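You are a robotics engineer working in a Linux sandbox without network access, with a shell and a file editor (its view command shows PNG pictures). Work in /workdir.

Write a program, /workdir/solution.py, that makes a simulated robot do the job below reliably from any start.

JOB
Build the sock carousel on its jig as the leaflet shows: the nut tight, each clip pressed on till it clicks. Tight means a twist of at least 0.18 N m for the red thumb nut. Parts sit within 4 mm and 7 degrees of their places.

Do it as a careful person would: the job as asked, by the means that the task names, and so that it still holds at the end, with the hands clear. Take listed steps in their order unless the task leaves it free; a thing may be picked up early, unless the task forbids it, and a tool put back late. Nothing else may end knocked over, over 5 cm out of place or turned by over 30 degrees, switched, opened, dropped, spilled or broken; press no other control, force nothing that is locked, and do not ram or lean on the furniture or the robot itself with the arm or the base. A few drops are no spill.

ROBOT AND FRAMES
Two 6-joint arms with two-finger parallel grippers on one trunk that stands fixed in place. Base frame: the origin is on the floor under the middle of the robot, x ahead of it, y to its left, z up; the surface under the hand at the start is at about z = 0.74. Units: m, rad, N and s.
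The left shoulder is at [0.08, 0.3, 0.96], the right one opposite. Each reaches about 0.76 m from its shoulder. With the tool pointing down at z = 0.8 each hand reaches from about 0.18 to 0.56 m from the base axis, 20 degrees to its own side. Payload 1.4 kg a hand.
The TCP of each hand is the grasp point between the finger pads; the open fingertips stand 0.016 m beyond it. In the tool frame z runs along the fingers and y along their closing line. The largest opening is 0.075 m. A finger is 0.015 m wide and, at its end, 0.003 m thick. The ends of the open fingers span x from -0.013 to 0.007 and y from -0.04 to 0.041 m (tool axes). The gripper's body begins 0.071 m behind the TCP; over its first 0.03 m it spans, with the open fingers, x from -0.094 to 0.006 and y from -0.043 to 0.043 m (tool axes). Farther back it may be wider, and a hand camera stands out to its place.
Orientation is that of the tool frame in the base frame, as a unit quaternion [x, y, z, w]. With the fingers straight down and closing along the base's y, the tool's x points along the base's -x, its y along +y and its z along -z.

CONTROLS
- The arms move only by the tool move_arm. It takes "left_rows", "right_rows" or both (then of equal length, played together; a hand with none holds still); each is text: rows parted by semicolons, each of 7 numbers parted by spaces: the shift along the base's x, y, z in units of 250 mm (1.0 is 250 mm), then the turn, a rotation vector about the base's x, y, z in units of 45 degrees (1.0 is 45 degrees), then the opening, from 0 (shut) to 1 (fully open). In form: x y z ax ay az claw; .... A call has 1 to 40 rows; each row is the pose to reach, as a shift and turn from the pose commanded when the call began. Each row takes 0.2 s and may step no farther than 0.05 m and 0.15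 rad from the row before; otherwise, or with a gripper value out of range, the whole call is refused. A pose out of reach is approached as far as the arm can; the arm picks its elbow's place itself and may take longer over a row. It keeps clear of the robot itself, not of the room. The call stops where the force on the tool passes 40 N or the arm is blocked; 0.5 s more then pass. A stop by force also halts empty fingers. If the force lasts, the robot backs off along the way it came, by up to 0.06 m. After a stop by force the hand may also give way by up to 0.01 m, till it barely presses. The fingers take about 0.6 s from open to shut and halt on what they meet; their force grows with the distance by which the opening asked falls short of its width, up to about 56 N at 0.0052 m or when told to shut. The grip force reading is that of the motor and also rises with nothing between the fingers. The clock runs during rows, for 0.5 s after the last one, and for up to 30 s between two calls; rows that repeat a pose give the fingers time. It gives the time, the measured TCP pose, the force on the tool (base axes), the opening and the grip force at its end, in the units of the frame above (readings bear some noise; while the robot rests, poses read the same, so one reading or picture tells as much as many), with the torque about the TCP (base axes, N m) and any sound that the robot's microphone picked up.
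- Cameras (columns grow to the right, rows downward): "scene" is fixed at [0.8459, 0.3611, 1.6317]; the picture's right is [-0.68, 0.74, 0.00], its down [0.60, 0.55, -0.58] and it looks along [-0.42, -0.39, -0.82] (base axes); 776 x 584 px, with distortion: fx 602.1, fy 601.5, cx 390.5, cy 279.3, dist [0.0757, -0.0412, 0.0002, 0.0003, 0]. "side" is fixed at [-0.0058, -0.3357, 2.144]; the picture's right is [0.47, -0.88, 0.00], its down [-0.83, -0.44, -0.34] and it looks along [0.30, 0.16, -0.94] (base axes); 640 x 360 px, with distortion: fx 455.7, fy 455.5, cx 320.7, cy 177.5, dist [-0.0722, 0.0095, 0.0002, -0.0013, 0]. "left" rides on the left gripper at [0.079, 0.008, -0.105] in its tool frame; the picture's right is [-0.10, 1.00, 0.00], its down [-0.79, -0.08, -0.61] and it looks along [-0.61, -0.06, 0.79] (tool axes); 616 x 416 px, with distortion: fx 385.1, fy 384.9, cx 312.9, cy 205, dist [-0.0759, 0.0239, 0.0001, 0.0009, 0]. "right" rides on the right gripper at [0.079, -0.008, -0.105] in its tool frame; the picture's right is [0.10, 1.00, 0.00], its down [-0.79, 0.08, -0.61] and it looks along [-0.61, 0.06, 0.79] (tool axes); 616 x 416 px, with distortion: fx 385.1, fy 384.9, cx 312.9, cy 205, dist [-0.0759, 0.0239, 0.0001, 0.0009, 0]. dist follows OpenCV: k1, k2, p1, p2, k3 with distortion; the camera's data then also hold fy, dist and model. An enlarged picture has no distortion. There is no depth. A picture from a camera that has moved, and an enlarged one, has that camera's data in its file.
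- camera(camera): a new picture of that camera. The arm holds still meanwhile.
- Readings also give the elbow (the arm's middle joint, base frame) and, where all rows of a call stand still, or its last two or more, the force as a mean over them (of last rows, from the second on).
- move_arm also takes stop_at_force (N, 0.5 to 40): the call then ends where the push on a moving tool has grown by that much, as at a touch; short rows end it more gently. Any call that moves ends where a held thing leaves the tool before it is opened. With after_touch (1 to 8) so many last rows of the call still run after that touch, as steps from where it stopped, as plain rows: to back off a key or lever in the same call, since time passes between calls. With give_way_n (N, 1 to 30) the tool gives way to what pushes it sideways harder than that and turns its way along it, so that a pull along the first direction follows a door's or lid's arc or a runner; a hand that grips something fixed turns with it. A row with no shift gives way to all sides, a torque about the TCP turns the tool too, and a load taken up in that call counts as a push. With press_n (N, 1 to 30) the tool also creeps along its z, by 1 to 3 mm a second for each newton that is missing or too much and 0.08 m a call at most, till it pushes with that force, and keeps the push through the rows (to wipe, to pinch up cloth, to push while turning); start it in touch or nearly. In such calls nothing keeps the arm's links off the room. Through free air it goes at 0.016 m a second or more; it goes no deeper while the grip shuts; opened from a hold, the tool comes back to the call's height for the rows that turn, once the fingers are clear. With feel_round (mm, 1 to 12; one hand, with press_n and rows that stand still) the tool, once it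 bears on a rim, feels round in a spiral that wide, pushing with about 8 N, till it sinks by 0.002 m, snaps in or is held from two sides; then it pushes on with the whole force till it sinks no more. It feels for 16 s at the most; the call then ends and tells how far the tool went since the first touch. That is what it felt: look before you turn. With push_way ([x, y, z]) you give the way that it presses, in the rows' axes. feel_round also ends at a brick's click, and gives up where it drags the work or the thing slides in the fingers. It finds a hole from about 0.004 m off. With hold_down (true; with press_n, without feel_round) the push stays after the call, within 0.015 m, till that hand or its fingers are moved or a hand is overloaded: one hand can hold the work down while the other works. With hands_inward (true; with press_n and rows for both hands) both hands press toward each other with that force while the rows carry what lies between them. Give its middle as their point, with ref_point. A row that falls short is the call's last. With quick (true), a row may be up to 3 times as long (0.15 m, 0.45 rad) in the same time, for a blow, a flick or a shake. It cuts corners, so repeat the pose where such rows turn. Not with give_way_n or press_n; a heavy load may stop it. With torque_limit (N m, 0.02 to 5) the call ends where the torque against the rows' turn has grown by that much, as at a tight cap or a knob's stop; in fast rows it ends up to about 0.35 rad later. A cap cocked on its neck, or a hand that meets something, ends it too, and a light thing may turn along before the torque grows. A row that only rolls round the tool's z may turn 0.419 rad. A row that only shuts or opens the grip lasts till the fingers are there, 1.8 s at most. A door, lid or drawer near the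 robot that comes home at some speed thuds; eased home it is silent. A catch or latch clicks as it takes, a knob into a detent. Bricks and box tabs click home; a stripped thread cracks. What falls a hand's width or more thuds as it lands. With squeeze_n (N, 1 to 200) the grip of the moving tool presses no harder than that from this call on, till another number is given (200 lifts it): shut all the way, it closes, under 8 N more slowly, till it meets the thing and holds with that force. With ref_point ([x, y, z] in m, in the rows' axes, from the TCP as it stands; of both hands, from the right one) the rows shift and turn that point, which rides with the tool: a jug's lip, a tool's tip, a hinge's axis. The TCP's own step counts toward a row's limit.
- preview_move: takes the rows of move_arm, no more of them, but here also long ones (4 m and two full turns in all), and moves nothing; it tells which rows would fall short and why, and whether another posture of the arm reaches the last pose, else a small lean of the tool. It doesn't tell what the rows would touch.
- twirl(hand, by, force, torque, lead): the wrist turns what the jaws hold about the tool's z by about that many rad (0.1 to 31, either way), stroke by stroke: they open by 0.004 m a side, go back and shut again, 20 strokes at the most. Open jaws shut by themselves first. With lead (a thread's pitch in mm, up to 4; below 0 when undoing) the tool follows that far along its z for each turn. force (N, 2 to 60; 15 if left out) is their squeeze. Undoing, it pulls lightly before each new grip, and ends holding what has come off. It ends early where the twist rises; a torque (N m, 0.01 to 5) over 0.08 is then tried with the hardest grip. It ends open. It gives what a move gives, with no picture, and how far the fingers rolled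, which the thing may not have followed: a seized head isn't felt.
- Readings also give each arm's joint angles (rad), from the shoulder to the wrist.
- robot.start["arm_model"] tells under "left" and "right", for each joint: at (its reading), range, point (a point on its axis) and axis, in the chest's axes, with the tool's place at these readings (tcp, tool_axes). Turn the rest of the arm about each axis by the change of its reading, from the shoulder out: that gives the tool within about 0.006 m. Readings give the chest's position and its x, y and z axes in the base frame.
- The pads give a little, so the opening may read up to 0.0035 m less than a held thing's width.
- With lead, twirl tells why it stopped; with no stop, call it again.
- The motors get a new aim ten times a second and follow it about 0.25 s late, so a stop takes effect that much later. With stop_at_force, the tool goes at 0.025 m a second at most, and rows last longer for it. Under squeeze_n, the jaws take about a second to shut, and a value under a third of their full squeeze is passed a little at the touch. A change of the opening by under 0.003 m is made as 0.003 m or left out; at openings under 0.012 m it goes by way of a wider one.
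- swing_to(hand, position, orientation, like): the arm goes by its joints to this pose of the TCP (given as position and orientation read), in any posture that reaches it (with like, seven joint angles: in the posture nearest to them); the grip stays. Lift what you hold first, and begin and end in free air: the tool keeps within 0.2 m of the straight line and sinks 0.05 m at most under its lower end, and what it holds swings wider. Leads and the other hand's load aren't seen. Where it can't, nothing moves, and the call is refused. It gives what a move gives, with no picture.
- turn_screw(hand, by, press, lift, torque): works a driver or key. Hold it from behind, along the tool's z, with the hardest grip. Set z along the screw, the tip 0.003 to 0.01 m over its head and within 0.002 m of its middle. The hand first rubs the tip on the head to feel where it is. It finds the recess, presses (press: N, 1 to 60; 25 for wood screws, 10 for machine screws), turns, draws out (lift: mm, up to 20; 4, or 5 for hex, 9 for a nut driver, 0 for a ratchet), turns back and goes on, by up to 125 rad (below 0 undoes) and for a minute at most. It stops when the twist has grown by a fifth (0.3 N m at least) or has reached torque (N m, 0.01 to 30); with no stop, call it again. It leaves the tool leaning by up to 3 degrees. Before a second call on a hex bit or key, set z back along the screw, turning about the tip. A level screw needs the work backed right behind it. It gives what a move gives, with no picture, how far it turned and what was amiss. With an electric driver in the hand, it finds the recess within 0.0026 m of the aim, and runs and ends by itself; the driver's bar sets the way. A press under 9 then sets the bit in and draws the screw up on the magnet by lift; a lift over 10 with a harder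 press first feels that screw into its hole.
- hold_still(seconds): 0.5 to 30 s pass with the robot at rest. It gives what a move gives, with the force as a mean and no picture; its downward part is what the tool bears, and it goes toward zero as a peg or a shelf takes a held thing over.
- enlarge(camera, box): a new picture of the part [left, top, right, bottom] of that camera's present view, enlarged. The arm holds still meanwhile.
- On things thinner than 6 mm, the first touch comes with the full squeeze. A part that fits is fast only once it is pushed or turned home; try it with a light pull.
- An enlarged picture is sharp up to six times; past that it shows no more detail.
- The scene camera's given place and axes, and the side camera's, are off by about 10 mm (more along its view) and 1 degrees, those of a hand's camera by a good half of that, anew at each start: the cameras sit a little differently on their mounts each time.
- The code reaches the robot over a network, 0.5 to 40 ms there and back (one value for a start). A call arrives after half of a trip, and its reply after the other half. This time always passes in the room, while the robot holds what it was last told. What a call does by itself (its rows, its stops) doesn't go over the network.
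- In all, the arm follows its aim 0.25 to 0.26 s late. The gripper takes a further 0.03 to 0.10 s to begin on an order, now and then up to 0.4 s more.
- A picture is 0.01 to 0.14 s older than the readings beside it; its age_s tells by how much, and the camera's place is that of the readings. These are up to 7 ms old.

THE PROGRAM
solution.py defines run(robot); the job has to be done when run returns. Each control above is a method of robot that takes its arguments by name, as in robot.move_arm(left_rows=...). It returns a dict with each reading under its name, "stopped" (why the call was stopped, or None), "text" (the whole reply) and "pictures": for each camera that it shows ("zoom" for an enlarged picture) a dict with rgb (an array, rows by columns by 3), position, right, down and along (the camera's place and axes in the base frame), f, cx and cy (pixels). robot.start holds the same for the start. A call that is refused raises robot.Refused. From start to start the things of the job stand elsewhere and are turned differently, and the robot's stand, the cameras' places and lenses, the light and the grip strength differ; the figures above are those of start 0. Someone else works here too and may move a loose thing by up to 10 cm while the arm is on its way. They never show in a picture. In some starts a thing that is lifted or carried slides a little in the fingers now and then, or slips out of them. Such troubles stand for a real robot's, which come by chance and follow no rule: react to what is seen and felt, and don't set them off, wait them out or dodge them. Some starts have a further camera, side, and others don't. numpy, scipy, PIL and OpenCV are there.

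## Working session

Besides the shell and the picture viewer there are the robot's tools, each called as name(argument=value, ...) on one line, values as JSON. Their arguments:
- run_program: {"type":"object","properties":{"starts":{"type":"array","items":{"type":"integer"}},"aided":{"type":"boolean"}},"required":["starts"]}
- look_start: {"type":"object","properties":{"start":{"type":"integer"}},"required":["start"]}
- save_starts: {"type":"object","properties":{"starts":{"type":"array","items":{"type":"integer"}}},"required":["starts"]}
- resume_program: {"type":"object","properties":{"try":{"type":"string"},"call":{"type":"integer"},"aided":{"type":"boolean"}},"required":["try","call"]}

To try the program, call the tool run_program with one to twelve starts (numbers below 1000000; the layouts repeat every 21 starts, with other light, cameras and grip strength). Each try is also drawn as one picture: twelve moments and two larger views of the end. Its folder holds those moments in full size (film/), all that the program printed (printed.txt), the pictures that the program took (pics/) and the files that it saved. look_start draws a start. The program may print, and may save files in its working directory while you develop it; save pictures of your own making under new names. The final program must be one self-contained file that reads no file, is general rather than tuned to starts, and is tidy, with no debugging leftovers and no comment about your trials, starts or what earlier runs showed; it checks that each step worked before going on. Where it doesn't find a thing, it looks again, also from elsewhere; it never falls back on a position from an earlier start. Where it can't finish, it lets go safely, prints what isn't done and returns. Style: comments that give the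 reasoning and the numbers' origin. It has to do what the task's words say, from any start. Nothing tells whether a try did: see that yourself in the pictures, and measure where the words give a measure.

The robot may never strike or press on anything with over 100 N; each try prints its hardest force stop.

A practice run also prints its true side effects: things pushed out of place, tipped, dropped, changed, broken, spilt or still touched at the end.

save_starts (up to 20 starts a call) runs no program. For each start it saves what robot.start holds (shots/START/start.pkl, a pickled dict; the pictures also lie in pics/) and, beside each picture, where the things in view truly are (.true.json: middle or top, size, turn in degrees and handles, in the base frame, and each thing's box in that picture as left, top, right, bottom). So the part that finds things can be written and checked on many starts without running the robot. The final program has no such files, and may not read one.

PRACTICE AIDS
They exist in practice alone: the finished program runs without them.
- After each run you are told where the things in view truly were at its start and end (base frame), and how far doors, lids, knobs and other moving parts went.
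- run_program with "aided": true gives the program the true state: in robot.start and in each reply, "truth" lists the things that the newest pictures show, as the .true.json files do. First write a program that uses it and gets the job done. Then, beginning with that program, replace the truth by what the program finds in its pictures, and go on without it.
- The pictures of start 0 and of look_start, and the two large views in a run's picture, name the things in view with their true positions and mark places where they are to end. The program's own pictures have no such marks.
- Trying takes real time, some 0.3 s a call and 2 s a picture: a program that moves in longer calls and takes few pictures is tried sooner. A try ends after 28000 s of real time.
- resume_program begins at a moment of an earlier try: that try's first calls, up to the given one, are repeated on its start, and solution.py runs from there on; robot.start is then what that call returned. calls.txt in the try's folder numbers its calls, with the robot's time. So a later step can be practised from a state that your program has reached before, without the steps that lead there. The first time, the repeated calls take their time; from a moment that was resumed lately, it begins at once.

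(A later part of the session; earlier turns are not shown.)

```bash
cd /workdir; cat src/75_parts.py
```

```text
# ---------------------------------------------------------------- finding the parts

def colour_map(view, colour):
    """How surely each pixel has a part's colour, from 0 to 1. The limits lie midway between the
    parts' tints and those of the table and the wood, in light and in shadow."""
    light, red, yellow = view.tones.transpose(2, 0, 1)
    if colour == "green":
        return ramp(-red, 0.12, 0.26) * ramp(yellow, -0.15, -0.03)
    if colour == "blue":
        return ramp(-yellow, 0.12, 0.26) * ramp(-red, 0.08, 0.2)
    if colour == "red":
        return ramp(red - 0.6 * yellow, 0.22, 0.4)
    if colour == "yellow":
        return ramp(yellow - 1.25 * red, 0.25, 0.42) * ramp(red, -0.12, -0.02) * ramp(yellow, 0.3, 0.45)
    return ramp(-np.hypot(red, yellow), -0.3, -0.2) * ramp(light, 4.3, 4.7)


def silhouette(view, shape, place, grow=0):
    mask = np.zeros(view.rgb.shape[:2], np.uint8)
    for piece in shape.pieces:
        seen = apply(inv(view.pose) @ place, piece)
        if seen[:, 2].min() > 0.005:
            cv2.fillConvexPoly(mask, cv2.convexHull(np.clip(view.pixels(seen), -3e4, 3e4).round().astype(np.int32)), 1)
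    return cv2.dilate(mask, np.ones((2 * grow + 1, 2 * grow + 1), np.uint8)) > 0


def level_moves(kind, place):
    """A lattice of small shifts and turns of a part on a level top, in the part's own axes."""
    steps = np.arange(-9, 9.1, 1.5) * MM
    if kind.round or kind.stands(place):
        return grid_of(steps, steps, *[[0]] * 4) @ both(place)
    yaws = np.arange(-4, 5) * 2 * MM / (kind.high - kind.middle).max()
    along = rot(Z * heading(place[:3, :3] @ kind.length))
    return grid_of(np.arange(-13.5, 14, 1.5) * MM, steps[1:-1], [0], [0], [0], yaws) @ both(along.T @ place[:3, :3])


class Finder(Cell):
    """Keeps the list of parts in step with what the pictures show."""

    def on_jig(self, spots):
        return (spots[..., 2] > JIG_TOP - 20 * MM) & (np.linalg.norm((spots - self.jig[:3, 3])[..., :2], axis=-1) < 0.135)

    def support(self, spots, inset=0.0):
        """The height of what a thing lies on, at a spot or many."""
        on_board = np.all(np.abs(apply(inv(self.board), spots)[..., :2]) < BOARD.corners.max(axis=0)[:2] - inset, axis=-1)
        return np.where(self.on_jig(spots), JIG_TOP, TABLE + BOARD_TOP * MM * on_board)

    def uneven(self, spot):
        """Whether a part with its middle here could lean on the board's edge, on a peg or on an arm."""
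        x, y, _ = apply(inv(self.board), spot)
        return abs(x) < 0.175 and abs(y) < 0.094 or self.on_jig(spot)

    def screens(self, view):
        """The big things that may hide a part from a camera, in the room's frame; the jig comes first."""
        things = [(RIM, self.jig), (STAND, self.jig), (LEAFLET, self.leaflet), (SHELF, np.eye(4))]
        if view.camera in SIDE:
            things.append((hand_shape(view.opening), view.pose @ inv(self.calibration.mount(view.camera))))
        return things

    def fit_part(self, view, kind, guess, spread, schedule, without=(), roam=False):
        """Lays a part on the edges of a view. spread is given for a shift and a turn about its
        middle, in the guess's own axes. Returns its place and how well it fits, from 0 to 1."""
        centre, back, eye = guess @ pose(kind.middle), pose(-kind.middle), inv(view.pose)
        blockers = self.blockers(view, without) + [(RIM, eye @ self.jig, 1 * MM)] * int(centre[2, 3] < JIG_TOP - 20 * MM)
        target = (view, kind.shape, lambda x: eye @ centre @ twist(x) @ back, blockers)
        if roam:
            centre = centre @ twist(search_edges([target], level_moves(kind, guess), 1.5 * MM))
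        if not kind.round and not kind.stands(guess):
            # The long edges tell nothing about the place along them: that is searched for.
            centre = centre @ twist(fit_edges([target], spread, schedule[:2], spacing=3.0)[0])
            centre = centre @ twist(search_edges([target], np.outer(np.arange(-14, 15) * MM, np.r_[kind.length, 0, 0, 0]), MM))
            schedule = schedule[1:]
        x, _, (score,) = fit_edges([target], spread, schedule, spacing=3.0)
        place = centre @ twist(x) @ back
        return place, score + self.evidence(view, kind, place)

    def evidence(self, view, kind, place):
        """What the faces of a part add to the score of its edges."""
        if kind is ARM:
            # An arm's two ends differ in little else than the hole, which is darker than all round it by
            # 0.7 or more; a peg's shaded side is so by 0.55 at most.
            points = apply(place, np.array([(x, y, ARM_TOP) for x, y in ((0, 0), (6, 0), (-6, 0), (0, 5.3), (0, -5.3))]) * MM)
            if place[2, 2] < 0.8 or not self.in_sight(view, points, 2).all():
                return 0.0
            light = sample(view.tones, view.project(points)[:, None])[:, 0, 0]
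            return 0.2 * float(ramp(light[1:].min() - light[0], 0.45, 0.75)) - 0.1
        total, eye = 0.0, unit(apply(inv(place), view.pose[:3, 3]) - kind.middle)
        for normal, across, sign in ((X, Y, -1), (Y, X, 1)) if kind in CLIPS else ():
            # A clip's flat faces are plain, while its sides show the gap between the jaws.
            grid = grid_of(np.linspace(0.33, 0.8, 12) * kind.high[2], np.linspace(-0.5, 0.5, 9) * kind.high[0])
            points = apply(place, grid[:, :1] * Z + grid[:, 1:] * across + np.sign(eye @ normal) * normal * 0.88 * kind.high[0])
            rows = self.in_sight(view, points, 2).reshape(12, 9).all(axis=1)
            if rows.sum() > 3:
                tones = sample(view.tones, view.project(points).reshape(12, 9, 2)[rows])
                busy = ramp(np.median(np.linalg.norm(np.ptp(tones, axis=1), axis=1)), 0.12, 0.4)
                total += 0.08 * sign * (2 * busy - 1) * ramp(abs(eye @ normal), 0.25, 0.5)
        return float(total)

    def propped(self, view, kind, place):
        """The ways in which a part that looks like this may lie on or against something 12 mm high,
        as the board and the arms are: level or pitched, and nearer or farther along the line of sight."""
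        middle = apply(place, kind.middle)
        ray, length = unit(middle - view.pose[:3, 3]), place[:3, :3] @ kind.length
        ground = (JIG_TOP if self.on_jig(middle) else TABLE) + apply(kind.rests[0], kind.middle)[2]
        poses = [(0, 0), (6, 0), (12, 0)] + [(rise, way * pitch) for rise, pitch in ((6, 12), (9, 24), (16, 12)) for way in (1, -1) if kind in CLIPS]
        for rise, pitch in poses:
            # Turned about this axis, its length keeps its direction in the picture.
            axis = unit(np.cross(ray, length))
            axes = min((rot(axis * a) @ place[:3, :3] for a in np.arange(-45, 46) * DEG),
                       key=lambda axes: abs((axes @ kind.length)[2] - np.sin(pitch * DEG)))
            level = kind.levelled(pose(rotation=axes))[:3, :3]
            axes = level if kind.round else rot(np.cross(level @ kind.length, axes @ kind.length)) @ level
            yield pose(middle + ray * (ground + rise * MM - middle[2]) / min(ray[2], -0.3), axes) @ pose(-kind.middle)

    def grounded(self, view, kind, place):
        """A part's size in a picture tells its distance only to some 5 mm. This slides it along the
        line of sight to the nearest place where it touches what is under it."""
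        ray, slides = unit(apply(place, kind.middle) - view.pose[:3, 3]), np.arange(-8, 14, 0.5) * MM
        points = apply(place, kind.balls[:, :3]) + slides[:, None, None] * ray
        above = (points[..., 2] - self.support(points, 2.5 * MM)).min(axis=1)
        return pose(ray * slides[np.argmin((above / (1.5 * MM)) ** 2 + (slides / (5 * MM)) ** 2)]) @ place

    def resting_spread(self, kind, place, height=1.2):
        """How far a fit may take a part from a resting place, in the part's axes."""
        leaning = not kind.stands(place) and self.uneven(apply(place, kind.middle))
        room = np.diag([4 * MM, 4 * MM, (5 if leaning else height) * MM] + [(8 if leaning else 0.7) * DEG] * 2 + [(0.01 if kind.round else 10) * DEG]) ** 2
        return both(place.T) @ room @ both(place)

    def colour_share(self, view, kind, place, colours=None):
        """The share of a part's body that is in sight, and how much of that has its colour."""
        points = apply(place, kind.body)
        shown = self.in_sight(view, points, 3)
        colours = colour_map(view, kind.colour).astype(np.float32) if colours is None else colours
        return shown.mean(), sample(colours, view.project(points[shown])[:, None]).mean() if shown.any() else 0.0

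    def settle_on(self, view, kind, spot, yaw):
        """The resting place near a spot and heading, either way round, that fits a view best."""
        fits = []
        for rest in kind.rests:
            for flip in (0,) if kind.round else (0, np.pi):
                guess = pose((*spot[:2], self.support(spot)), rot(Z * (yaw + flip))) @ rest
                fits.append(self.fit_part(view, kind, guess, self.resting_spread(kind, guess), view.reaches(spot, (4, 2.5, 1.2, 0))))
        place, score = max(fits, key=lambda fit: fit[1])
        return self.grounded(view, kind, place) if self.uneven(spot) else place, score

    def blob_guesses(self, view, kind, colours, unknown):
        """Spots and headings at which a part's body would cover its colour best, blob by blob."""
        count, labels, stats, centres = cv2.connectedComponentsWithStats((colours > 0.5).astype(np.uint8))
        height = apply(kind.rests[0], kind.middle)[2]
        flat = apply(kind.rests[0], kind.body)
        length, width = np.ptp(apply(kind.rests[0], kind.shape.corners), axis=0)[:2] / 2
        around = np.array([(x, y * (width + 5 * MM), height) for x in np.linspace(-length, length, 8) for y in (1, -1)]
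                          + [(x * (length + 4 * MM), y * width / 2, height) for x in (1, -1) for y in (-1, -0.3, 0.3, 1)])
        for k in 1 + np.argsort(-stats[1:, 4]):
            spot = view.on_level(centres[k], JIG_TOP + height)
            high = norm((spot - self.jig[:3, 3])[:2]) < 0.126
            spot = spot if high else view.on_level(centres[k], TABLE + height)
            scale = view.f / norm(spot - view.pose[:3, 3])
            if view.rays(centres[k])[2] > -0.4 or not self.on_table(spot) or stats[k, 4] < 1.1 * length * width * scale ** 2:
                continue
            pixels = np.argwhere(labels == k)[:, ::-1]
            spots = view.on_level(pixels[self.random.integers(len(pixels), size=250)], self.support(spot) + height) - height * Z
            best, maybe = None, colours + 0.5 * unknown[int(high)]
            for yaw in [0] if kind.round else np.arange(0, 180, 5) * DEG:
                inner, outer = (view.project(spots[:, None] + p @ rot(Z * yaw).T) for p in (flat, around))
                score = sample(maybe, inner).mean(axis=1) - 0.6 * sample(colours, outer).mean(axis=1)
                if best is None or score.max() > best[0]:
                    best = score.max(), spots[score.argmax()], yaw
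            if best[0] > 0.4:
                yield best[1:]

    def disc_guesses(self, view, colours):
        """The white disc hardly stands out from the table; its dark hole does."""
        cell = 1.5 * MM
        xs, ys = np.arange(-0.26, 0.4, cell), np.arange(-0.65, 0.7, cell)
        spots = apply(self.table, grid_of(xs, ys, [12 * MM])).reshape(len(xs), len(ys), 3)
        uv = np.clip(view.project(spots), -9, 9999)
        light, plain = sample(view.tones, uv)[..., 0], (sample(colours, uv) * view.inside(uv)).astype(np.float32)
        radius = np.hypot(*np.mgrid[-16:17, -16:17]) * cell / MM

        def mean(image, inner, outer):
            ring = ((radius >= inner) & (radius < outer)).astype(np.float32)
            return cv2.filter2D(image, -1, ring / ring.sum())

        score = (mean(light, 6.5, 10.5) - mean(light, 0, 3.5)) * (mean(plain, 7, 22) > 0.85)
        for _ in range(3):
            i, j = np.unravel_index(score.argmax(), score.shape)
            if score[i, j] > 0.12 and self.in_sight(view, spots[i, j][None])[0]:
                yield spots[i, j] - 12 * MM * Z, 0.0
            score[max(i - 12, 0):i + 13, max(j - 12, 0):j + 13] = 0

    def observe(self, view):
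        """Drops the loose parts that a view shows to be gone, finds anew those that it shows
        better than any view before, and adds those that are new."""
        masks = [silhouette(view, shape, place, 2) for shape, place in self.screens(view)]
        hidden = np.any(masks[2:], axis=0)
        for kind in KINDS:
            if len(self.fitted(kind)) == kind.count:
                continue
            colours = (colour_map(view, kind.colour) * ~hidden).astype(np.float32)
            # What can't be seen of a part on the table, and of one on the jig.
            unknown = [(mask * (1 - colours)).astype(np.float32) for mask in (np.any(masks, axis=0), hidden)]
            doubted = []
            for part in self.loose(kind):
                distance = norm(part.middle - view.pose[:3, 3])
                shown, colour = self.colour_share(view, kind, part.place, colours)
                if shown > 0.5 and distance < 0.6 and (colour < 0.3 or shown ** 2 * view.f / distance > 1.1 * part.sharp):
                    self.parts.remove(part)
                    doubted.append((part, colour))
            for part in self.parts:
                if part.kind is kind:
                    colours[silhouette(view, kind.shape, part.place, 3)] = 0
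            found = []
            for _ in range(3):
                guesses = self.disc_guesses(view, colours) if kind is DISC else self.blob_guesses(view, kind, colours, unknown)
                added = [part for part in (self.add_part(view, kind, colours, *guess) for guess in guesses) if part]
                for part in added:
                    colours[silhouette(view, kind.shape, part.place, 3)] = 0
                found += added
                if not added or kind.count == 1:
                    break
            for part, colour in doubted:
                again = min(found, key=lambda p: norm(p.middle - part.middle), default=None)
                if again and norm(again.middle - part.middle) < 25 * MM:
                    found.remove(again)
                    part.place, part.sharp = again.place, again.sharp
                    self.parts[self.parts.index(again)] = part
                elif colour > 0.3 and kind is not DISC and not self.overlaps(part):
                    self.parts.append(part)
        self.trace("seen", view, [(p.kind.shape, p.place) for p in self.parts], [len(self.loose(k)) for k in KINDS])

    def overlaps(self, part):
        """Whether a part would fill the same room as a known one of its kind."""
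        body = apply(part.place, part.kind.body)
        return any((solid.distance(body) < 1 * MM).mean() > 0.2 for other in self.parts if other.kind is part.kind for solid in other.solids())

    def add_part(self, view, kind, colours, spot, yaw):
        distance = norm(spot - view.pose[:3, 3])
        if distance > 0.62:
            return None
        place, score = self.settle_on(view, kind, spot, yaw)
        part = Part(kind, place)
        shown, colour = self.colour_share(view, kind, place, colours)
        if self.overlaps(part) or shown < (0.3 if kind is ARM else 0.55) or colour < 0.55 or score < 0.25:
            return None
        part.sharp = shown ** 2 * view.f / distance
        self.parts.append(part)
        return part

    def loose(self, kind):
        held = [hand.held for hand in self.hands.values()]
        return [part for part in self.parts if part.kind is kind and not part.fitted and part not in held]

    def fitted(self, kind):
        return [part for part in self.parts if part.kind is kind and part.fitted]

    def on_table(self, spot, margin=-0.02):
        x, y, _ = apply(inv(self.table), spot)
        return -0.235 + margin < x < 0.43 - margin and abs(y) < 0.7 - margin

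    def in_sight(self, view, spots, border=12):
        """Which spots a view shows, with no finger, jig, leaflet or shelf before them."""
        shown = view.inside(view.project(spots), border) & (apply(inv(view.pose), spots)[:, 2] > 0.05)
        for shape, place in self.screens(view):
            shown[shown] = ~shape.hides(apply(inv(place), view.pose[:3, 3]), apply(inv(place), spots[shown]), 1 * MM)
        return shown

    # ------------------------------------------------------------ looking about

    def outlook(self, hand, q, opening=0.0):
        """The view, without a picture, that a hand's camera would have in a posture."""
        view = copy.copy(hand.any_view)
        view.q, view.opening, view.pose = q, opening, self.calibration.tool(hand.name, q) @ self.calibration.mount(hand.name)
        return view

    def outlooks(self, hand, aims, distances, each):
        """Views to be had from free postures in which a hand's camera looks at one of the aims."""
        postures = np.vstack([self.viewpoints(hand, aim, distances, 12 * each)[:each] for aim in aims])
        if len(postures):
            postures = postures[self.room_at(hand, postures, hand_balls(hand.name, 0), self.obstacles()) > 0.035]
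        return [self.outlook(hand, q) for q in postures]

    def look_from(self, view):
        hand = self.hands[view.camera]
        hand.opening = 0.0
        self.travel(hand, view.q, 30 * MM)
        return hand.look()

    def spots(self, xs, ys):
        """Spots 2 cm apart, in a part of the table's frame, where something could lie in view."""
        spots = apply(self.table, grid_of(np.arange(*xs, 0.02), np.arange(*ys, 0.02), [6 * MM]))
        spots[np.linalg.norm((spots - self.jig[:3, 3])[:, :2], axis=1) < 0.12, 2] = JIG_TOP + 6 * MM
        ahead, aside, _ = apply(inv(self.leaflet), spots).T
        return spots[((ahead < 0) | (np.abs(aside) > 0.22)) & ((spots[:, 0] > 0.15) | (np.abs(spots[:, 1]) > 0.44))]

    def tour(self, spots, weights=1.0):
        """Yields pictures that look down on the spots from about 0.35 m, till all are seen."""
        views = [view for hand in self.hands.values()
                 for view in self.outlooks(hand, spots[self.random.integers(len(spots), size=50)], (0.3, 0.45), 3)]
        for view in views:
            rays = spots - view.pose[:3, 3]
            distance = np.linalg.norm(rays, axis=1)
            view.shown = self.in_sight(view, spots, 25) & (distance < 0.56) & (-rays[:, 2] > 0.62 * distance)
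        todo = np.ones(len(spots), bool)
        while views := [view for view in views if (view.shown & todo).sum() >= 5]:
            view = max(views, key=lambda v: ((v.shown & todo) * weights).sum() / (2 + np.abs(v.q - self.hands[v.camera].q).max()))
            yield self.look_from(view)
            todo &= ~view.shown

    def close_up(self, points, landmarks=None):
        """A picture from above, and from near by, that shows as many of the points as can be."""
        middle = points.mean(axis=0)
        views = [view for hand in self.hands.values() for view in self.outlooks(hand, [middle], (0.2, 0.42), 60)]
        if not views:
            raise Trouble("a place can't be looked at")

        def worth(view):
            ray = middle - view.pose[:3, 3]
            return (8 * self.in_sight(view, points).mean() + (landmarks is not None and self.in_sight(view, landmarks).mean())
                    - 3 * unit(ray)[2] - 2 * norm(ray) - 0.2 * np.abs(view.q - self.hands[view.camera].q).max())

        return self.look_from(max(views, key=worth))

    def survey(self):
        """Calibrates both arms on the jig, and finds all that lies round it."""
        self.locate_jig()
        views = []
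        for hand in sorted(self.hands.values(), key=lambda hand: norm(arm_base(hand.name) - self.jig[:3, 3])):
            views += self.calibrate(hand)
            self.travel(hand, self.PARKED)
        fixed = self.fixed_views()
        for view in fixed:
            self.sight_jig(view)
        for view in fixed + views:
            view.pose = self.calibration.camera(view)
        self.leaflet, a = find_leaflet(fixed, self.jig[:3, 3])
        self.place_board(fixed + views[::2])
        views = list(self.tour(self.spots((-0.23, 0.32), (-0.48, 0.57))))
        self.place_board(fixed + [view for view in views if self.in_sight(view, apply(self.board, BOARD.corners)).mean() > 0.4])
        self.trace("fixed", fixed[0], [(LEAFLET, self.leaflet), (BOARD, self.board), (RIM, self.jig)], a, self.jig[:3, 3] / MM, (inv(self.table) @ self.board)[:2, 3] / MM)
        while views:
            self.observe(views.pop(0))
        self.hub, self.surveyed = self.jig, True

    def place_board(self, views):
        """The board lies square to the table, and so tells how that is turned."""
        self.board, _ = find_board(views, self.jig[:3, 3])
        self.table = pose((*self.jig[:2, 3], TABLE), self.board[:3, :3])

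    def search(self, kind, radius, wanted):
        """Looks about, first round the place where a part was last seen, till that many of its kind are known."""
        spots = self.spots((-0.23, 0.43), (-0.68, 0.69))
        distances = np.linalg.norm((spots - self.last_seen)[:, :2], axis=1)
        near = distances < max(radius, np.sort(distances)[50])
        views = self.tour(spots[near], 0.02 + np.exp(-(distances[near] / 0.15) ** 2))
        while sum(part.kind is kind for part in self.parts) < wanted and (view := next(views, None)):
            self.observe(view)

    def find(self, kind):
        for _ in range(3):
            if not self.loose(kind):
                self.search(kind, np.inf, len(self.fitted(kind)) + 1)
        if not self.loose(kind):
            raise Lacking(f"no further {kind.name} is to be found")
```

```bash
cd /workdir; cat src/70_cell.py src/60_hand.py
```

```text
# ---------------------------------------------------------------- the work place

def aimed(z, x_hint):
    """Axes with this z, and x as near to the hint as can be."""
    z = unit(np.asarray(z, float))
    x = unit(x_hint - (x_hint @ z) * z)
    return np.array([x, np.cross(z, x), z]).T


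class Part:
    def __init__(self, kind, place):
        self.kind, self.place = kind, place
        self.fitted, self.sharp = False, 0.0

    @property
    def middle(self):
        return apply(self.place, self.kind.middle)

    def solids(self):
        return [s.at(self.place) for s in self.kind.solids]


class Cell:
    """The robot, and what it knows of the things on the table."""

    # Drawn in and turned outward, a hand is clear of the table and of the other arm's work.
    PARKED = np.array([-0.6, -0.25, 1.75, 1.3, np.pi / 2, 0])

    def __init__(self, robot):
        self.robot, self.calibration = robot, Calibration()
        self.hands = {name: Hand(robot, name, self.calibration) for name in SIDE}
        self.leaflet = self.board = self.table = self.hub = self.last_laid = None
        self.parts, self.last_seen = [], np.array([0.4, 0, TABLE])
        self.jig_known = self.surveyed = self.tight = False
        self.turned = 0.0
        # The hand and the pose with which a part is being taken or fitted, and those with which that went wrong.
        self.attempt, self.shunned, self.fumbles = None, [], 0
        self.random = np.random.default_rng(0)

    @property
    def jig(self):
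        return self.calibration.jig

    def other(self, hand):
        return self.hands["left" if hand.name == "right" else "right"]

    def obstacles(self, without=()):
        solids = [TABLE_SOLID] + TRUNK_SOLIDS
        for place, pieces in ((self.jig if self.jig_known else None, JIG_SOLIDS), (self.leaflet, LEAFLET_SOLIDS), (self.board, BOARD_SOLIDS),
                              (self.table, WALL_SOLIDS)):
            solids += [s.at(place) for s in pieces if place is not None]
        held = [hand.held for hand in self.hands.values()]
        return solids + [s for part in self.parts if part not in held and part not in without for s in part.solids()]

    def room_at(self, hand, postures, balls, solids):
        """The clearance of an arm in each posture."""
        tools = np.array([self.calibration.tool(hand.name, q) for q in postures])
        postures, balls = np.array(postures), carried(tools, balls)
        return np.minimum(clearance(np.concatenate([balls, arm_balls(hand.name, postures)], axis=1), solids),
                          own_room(hand.name, postures, balls) + 10 * MM)

    def route(self, hand, goal, margin):
        """Postures to pass on the way to goal, or None. An end may have less room than the
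        margin; the way then has to gain room as it leaves that end."""
        balls, solids = hand.balls(), self.obstacles() + self.other(hand).solids()
        ends = np.minimum(self.room_at(hand, [hand.q, goal], balls, solids), margin) - 1.5 * MM

        def free(a, b):
            path = np.linspace(a, b, int(np.abs(b - a).max() / 0.04) + 3)
            need = np.minimum(ends[0] + 0.05 * np.abs(path - hand.q).max(axis=1), ends[1] + 0.05 * np.abs(path - goal).max(axis=1))
            return np.all(self.room_at(hand, path, balls, solids) >= np.minimum(need, margin))

        def raised(q, height, way=Z):
            high = inverse(hand.name, pose(height * way) @ forward(hand.name, q))
            return high if np.isfinite(strain(high)) else drawn_in(q, height / 0.3)

        def drawn_in(q, share):
            return q + share * (np.r_[q[0], 0.1, 1.5, 1.3, q[4:]] - q)

        def arches(a, b):
            yield [b]
            for lifted, amounts in ((raised, (0.04, 0.09, 0.15)), (drawn_in, (0.5, 1))):
                for amount in amounts:
                    first, last = lifted(a, amount), lifted(b, amount)
                    yield from ([lifted((a + b) / 2, amount), b], [first, b], [last, b], [first, last, b])
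            for _ in range(10):
                between = self.random.uniform(np.minimum(a, b), np.maximum(a, b))
                yield [raised(a, 0.06), drawn_in(between, self.random.random()), raised(b, 0.06), b]

        def doorway(q):
            """The roomiest of some postures that can be had straight from one in a narrow place."""
            near = [q] + [raised(q, self.random.uniform(0.03, 0.09), unit(self.random.normal(size=3) + Z)) for _ in range(30)]
            return next((near[k] for k in np.argsort(-self.room_at(hand, near, balls, solids)) if free(q, near[k])), q)

        def ways():
            yield from arches(hand.q, goal)
            for _ in range(2):
                first, last = doorway(hand.q), doorway(goal)
                yield from ([first] + way + [goal] for way in arches(first, last))

        return next((way for way in ways() if all(free(a, b) for a, b in zip([hand.q] + way, way))), None)

    def travel(self, hand, goal, margin=15 * MM):
        """Takes a hand to a posture through free air; the other one makes room first."""
        other = self.other(hand)
        if goal is not self.PARKED and np.abs(other.q - self.PARKED).max() > 0.2:
            self.travel(other, self.PARKED)
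        way = self.route(hand, goal, margin) or self.route(hand, goal, margin / 2) or self.route(hand, goal, 2 * MM)
        if way is None:
            raise Trouble(f"no free way for the {hand.name} arm")
        hand.sweep(way)

    def fixed_views(self):
        views = []
        for name in self.robot.start["pictures"]:
            if name not in SIDE:
                view = View(self.robot.camera(camera=name)["pictures"][name], name)
                view.pose = self.calibration.camera(view)
                views.append(view)
        return views

    # ------------------------------------------------------------ finding the jig, and calibrating on it

    def blockers(self, view, without=()):
        """What may stand between a camera and a thing, in the camera's frame."""
        back = inv(view.pose)
        things = [(part.kind.shape, back @ part.place, 1.5 * MM) for part in self.parts
                  if part not in without and view.inside(view.project(part.middle), -150)
                  and all(part is not hand.held for hand in self.hands.values())]
        if view.camera in SIDE:
            hand, own = self.hands[view.camera], inv(self.calibration.mount(view.camera))
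            things.append((hand_shape(view.opening), own, 1.2 * MM))
            if hand.held is not None and hand.held not in without:
                things.append((hand.held.kind.shape, own @ hand.grip, 2 * MM))
        return things

    def sight_fingers(self, view):
        """The fingers in a hand's own picture tell where its camera sits."""
        shape = Shape(fingers(view.opening, 4))
        shape.sharp[:] = False
        seen = inv(self.calibration.mount(view.camera))
        offset, _ = Edges(view, shape, seen, spacing=3).best_shift(28)
        seen = nudge(seen, np.r_[offset / view.f * 0.12, 0, 0, 0, 0])
        x, covariance, (score,) = fit_edges([(view, shape, lambda x: nudge(seen, x), ())], [5 * MM] * 3 + [1 * DEG] * 3, (14, 9, 5, 3))
        if score > 0.45:
            self.calibration.add(view, "hand", nudge(seen, x), covariance + np.diag([0.3 * MM] * 3 + [0.3 * DEG] * 3) ** 2)
            view.pose = self.calibration.camera(view)
        return score > 0.45

    def sight_jig(self, view):
        """Fits the jig to a view, and adds that to the calibration. Tells whether it was seen."""
        seen, unsure = self.calibration.expect(view, "jig")
        blockers = self.blockers(view)
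        doubt = np.sqrt(unsure[0, 0] + unsure[1, 1]) / seen[2, 3] * view.f
        hub = HUB if not any(part.fitted for part in self.parts) else None
        if doubt > 6:
            offset, _ = Edges(view, RIM, seen, blockers).best_shift(int(min(3.5 * doubt, 130)))
            moved = np.r_[(view.pixels(seen[:3, 3]) + offset - view.centre) / view.f, 1]
            seen = pose(rotation=rot(np.cross(unit(seen[:3, 3]), unit(moved)))) @ seen
            x, _, _ = fit_edges([(view, RIM, lambda x: nudge(seen, x), blockers)], [0.01, 0.01, 0.02, 0.07, 0.07, 0.07], (24, 16, 10, 5))
            seen = nudge(seen, x)
        if hub and (doubt > 6 or np.trace(unsure[3:, 3:]) > (2 * DEG) ** 2):
            turns = np.arange(-36, 36, 3) * DEG
            scores = [Edges(view, hub, seen @ turn(Z, a), blockers, 2.5).best_shift(3)[1] for a in turns]
            seen = seen @ turn(Z, turns[np.argmax(scores)])
        targets = [(view, shape, lambda x: nudge(seen, x), blockers) for shape in (RIM, hub) if shape]
        x, covariance, scores = fit_edges(targets, [5 * MM] * 3 + [3 * DEG] * 3, (8, 5, 3))
        if scores[0] < 0.3 or scores[-1] < 0.25:
            return False
        self.calibration.add(view, "jig", nudge(seen, x), covariance)
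        view.pose = self.calibration.camera(view)
        return True

    def viewpoints(self, hand, point, distances, count):
        """Random postures from which a hand's camera has a point just above its fingertips."""
        tools = []
        for _ in range(count):
            lean = rot(np.r_[self.random.uniform(-0.8, 0.8, 2), 0])
            axes = lean @ rot(Z * self.random.uniform(-np.pi, np.pi)) @ DOWN
            camera = pose(rotation=axes) @ self.calibration.mount(hand.name)
            ray = unit(np.array([self.random.uniform(-0.2, 0.2), self.random.uniform(-0.3, -0.2), 1]))
            tools.append(pose(point - apply(camera, ray * self.random.uniform(*distances)), axes))
        postures = self.calibration.rough_joints(hand.name, np.array(tools))
        return postures[strain(postures) < 0.8]

    def calibrate(self, hand, count=8):
        """Looks at the jig from the postures that teach most about this arm. Returns the views."""
        solids = self.obstacles()
        postures = self.viewpoints(hand, self.jig[:3, 3], (0.2, 0.42), 1500)[:150]
        room = self.room_at(hand, postures, hand_balls(hand.name, WIDEST), solids)
        views = []
        for q in postures[room > 0.035]:
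            view = SimpleNamespace(camera=hand.name, q=q, terms=Calibration.terms(hand.name, q, np.zeros(6)))
            camera = self.calibration.camera(view)
            view.steep, view.distance = -unit(self.jig[:3, 3] - camera[:3, 3])[2], norm(self.jig[:3, 3] - camera[:3, 3])
            if view.steep > 0.55:
                views.append(view)
        seen, own, taken = 0, 0, []

        def worth(view):
            if seen == 0:
                return view.steep - 3 * abs(view.distance - 0.3) - 0.1 * np.abs(view.q - hand.q).max()
            _, rates, noise = self.calibration.predict(view, "jig")
            noise = noise + np.diag([1.5 * MM] * 3 + [0.6 * DEG] * 3) ** 2 * view.distance ** 2
            gain = np.linalg.slogdet(np.eye(6) + np.linalg.solve(noise, rates @ self.calibration.covariance @ rates.T))[1]
            return gain - 0.15 * gain * np.abs(view.q - hand.q).max()

        for _ in range(2 * count):
            if seen == count or not views:
                break
            goal = views.pop(int(np.argmax([worth(v) for v in views]))).q
            hand.opening = (WIDEST, 45 * MM)[min(own, 1)]
            self.travel(hand, goal, 30 * MM)
            view = hand.look()
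            if own < 2:
                own += self.sight_fingers(view)
            seen += self.sight_jig(view)
            taken.append(view)
        if seen < 3:
            raise Trouble(f"the {hand.name} camera doesn't find the jig")
        return taken

    def locate_jig(self):
        """Finds the jig roughly: in the first pictures, then with the arms out of the way, then
        with the hands' cameras from several places."""
        views = [View(picture, name) for name, picture in self.robot.start["pictures"].items()]
        for hand in self.hands.values():
            self.travel(hand, self.PARKED)
        fixed = self.fixed_views()
        finds = [find_rim(view) for view in views + fixed]
        for name, azimuth in (("left", 0.4), ("right", 0.4), ("left", -0.1), ("right", -0.1), ("left", 0.8), ("right", 0.8)):
            # The board and the floor score up to about 0.4.
            if max(score for _, score in finds) > 0.55:
                break
            self.travel(self.hands[name], np.array([azimuth, 0, 1.3, 1.3, np.pi / 2, 0]))
            finds.append(find_rim(self.hands[name].look()))
        middle, score = max(finds, key=lambda find: find[1])
        if score < 0.45:
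            raise Trouble("the jig isn't to be seen")
        self.calibration.jig_guess, self.jig_known = pose(middle), True
        self.leaflet, _ = find_leaflet(fixed, middle)


# ---------------------------------------------------------------- moving a hand

WIDEST = 75 * MM


class Trouble(Exception):
    """A step didn't work; whoever catches this looks again and tries anew."""


class Lacking(Exception):
    """Something is missing without which the work can't go on."""


class Hand:
    """One arm. Poses that go in and out are true ones; the calibration turns them into readings."""

    def __init__(self, robot, name, calibration):
        self.robot, self.name, self.calibration = robot, name, calibration
        self.q, self.trail, self.reply = None, np.zeros(6), None
        self.held = self.grip = None
        self.heard = ""
        self.note(robot.start)
        self.opening = self.width
        self.any_view = View(robot.start["pictures"][name], name)
        self.any_view.rgb = self.any_view.tones = None

    def note(self, reply):
        self.reply = reply
        self.read = pose(reply[self.name + "_position"], Rotation.from_quat(reply[self.name + "_orientation"]).as_matrix())
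        q = inverse(self.name, self.read)
        if np.isnan(q).any():
            q = np.delete(reply[self.name + "_joint angles"], 2)
        if self.q is not None:
            # A joint that turns back takes up its slack within about 0.006 rad.
            self.trail = np.clip(self.trail + (q - self.q) / 0.003, -1, 1)
        self.q, self.width, self.heard = q, reply[self.name + "_grip_width"], self.heard + str(reply.get("heard", ""))
        self.force, self.torque = np.array(reply[self.name + "_wrist_force"]), np.array(reply[self.name + "_torque"])
        return reply

    @property
    def tool(self):
        return self.calibration.tool(self.name, self.q, self.trail)

    def frame(self, points, margin):
        """The part of the camera's picture that shows some points, with a margin in metres round them."""
        view = self.any_view
        seen = apply(inv(self.tool @ self.calibration.mount(self.name)), points)
        uv = np.clip(view.pixels(seen), 0, view.size - 1)
        half = (np.ptp(uv, axis=0) / 2 + margin * view.f / seen[:, 2].mean()) / view.size
        half = np.clip(half.max(), 0.125, 0.49) * view.size
        middle = np.clip((uv.min(axis=0) + uv.max(axis=0)) / 2, half, view.size - 1 - half)
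        return [*(middle - half), *(middle + half)]

    def zoom(self, points, margin):
        return self.look(self.frame(points, margin))

    def look(self, box=None):
        if box is None:
            view = View(self.robot.camera(camera=self.name)["pictures"][self.name], self.name)
        else:
            view = View(self.robot.enlarge(camera=self.name, box=[int(b) for b in box])["pictures"]["zoom"], self.name)
        q = inverse(self.name, view.given @ inv(MOUNT[self.name]))
        view.q = self.q if np.isnan(q).any() else q
        view.terms = Calibration.terms(self.name, view.q, self.trail)
        view.pose, view.opening = self.calibration.camera(view), self.width
        return view

    def play(self, steps, **options):
        """Plays rows; a step is a shift and a turn from the pose commanded so far."""
        claw = np.clip(self.opening / WIDEST, 0, 1)
        rows = "; ".join(" ".join(f"{v:.6f}" for v in (*(s[:3] / 0.25), *(s[3:] / (45 * DEG)), claw)) for s in steps)
        reply = self.note(self.robot.move_arm(**{self.name + "_rows": rows}, **options))
        if self.held is not None and self.width < 1 * MM:
            raise Trouble(f"the {self.held.kind.name} slipped out of the fingers")
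        if "out of reach" in reply["text"]:
            raise Trouble(f"the {self.name} arm can't reach a pose")
        return reply

    def slide(self, step, pace=0.03, rest=0, **options):
        """Moves straight by a step, pace metres to the row."""
        count = int(max(norm(step[:3]) / pace, norm(step[3:]) / 0.12)) + 1
        return self.play([step * min(k / count, 1) for k in range(1, count + rest + 1)], **options)

    def joints_for(self, tool, trail=np.zeros(6)):
        q = self.calibration.joints(self.name, tool, trail)
        if np.isnan(q).any():
            raise Trouble("a pose is out of reach")
        return q

    def step_to(self, tool):
        """The step that brings the tool truly to a pose, with the slack that the joints take up."""
        here, there = self.calibration.rough_joints(self.name, np.array([self.tool, tool]))
        return gap(self.read, forward(self.name, self.joints_for(tool, np.clip(self.trail + np.nan_to_num(there - here) / 0.0008, -1, 1))))

    def settle(self, tool, within=1 * MM, pace=0.03, tries=4):
        """Goes straight to a pose, and makes up for what the soft joints leave undone."""
        for _ in range(tries):
            miss = gap(self.tool, tool)
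            if norm(miss[:3]) < within and norm(miss[3:]) < 0.5 * DEG + within / 0.2:
                break
            if self.slide(self.step_to(tool), pace)["stopped"]:
                raise Trouble("the arm was stopped: " + str(self.reply["stopped"]))
        return gap(self.tool, tool)

    def sweep(self, postures):
        """Follows straight lines in joint angles through the postures."""
        path = np.vstack([np.linspace(a, b, int(np.abs(b - a).max() / 0.015) + 2)[1:]
                          for a, b in zip([self.q] + postures, postures)])
        poses = [forward(self.name, q) for q in path]
        while poses:
            steps, last, origin = [], np.zeros(6), self.read
            # A row may step 0.05 m and 0.15 rad; the first and last ones are shorter, to ease the arm.
            while poses and len(steps) < 39 and norm(last[3:]) < 2.5:
                ease = 0.55 if not steps or len(poses) < 8 else 1.0
                step = gap(origin, poses.pop(0))
                while poses:
                    ahead = gap(origin, poses[0])
                    if norm((ahead - last)[:3]) > 0.048 * ease or norm((ahead - last)[3:]) > 0.145 * ease:
                        break
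                    step = ahead
                    poses.pop(0)
                steps.append(step)
                last = step
            if self.play(steps)["stopped"]:
                raise Trouble("the arm was stopped: " + str(self.reply["stopped"]))

    def trace_path(self, tools, rest=0, **options):
        """Moves through true poses, one to a row, the first being about where the tool is. Whatever
        push the hand exerts there is kept up on the way."""
        rough = self.calibration.rough_joints(self.name, np.array(tools))
        trails = np.vstack([self.trail, np.clip(np.diff(rough, axis=0) / 0.003, -1, 1)])
        reads = [forward(self.name, self.joints_for(tool, trail)) for tool, trail in zip(tools, trails)]
        return self.play([gap(reads[0], read) for read in reads[1:] + reads[-1:] * rest], **options)

    def open(self, opening, **options):
        self.opening = opening
        return self.play([np.zeros(6)], **options)

    def balls(self, opening=None):
        balls = hand_balls(self.name, max(self.width, self.opening) if opening is None else opening)
        return balls if self.held is None else np.vstack([balls, carried(self.grip, self.held.kind.balls)])

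    def solids(self):
        """This arm as an obstacle to the other one."""
        balls = np.vstack([arm_balls(self.name, self.q), carried(self.tool, np.array([(-10, 0, -10, 45), (-44, 0, -70, 80), (85, 0, -112, 25)]) * MM),
                           np.c_[np.linspace(arm_base(self.name), chain(self.name, self.q)[1][2], 4), np.full(4, 0.05)]])
        return [Solid(pose(b[:3]), -np.full(3, b[3] / MM + 15), np.full(3, b[3] / MM + 15), True) for b in balls]
```

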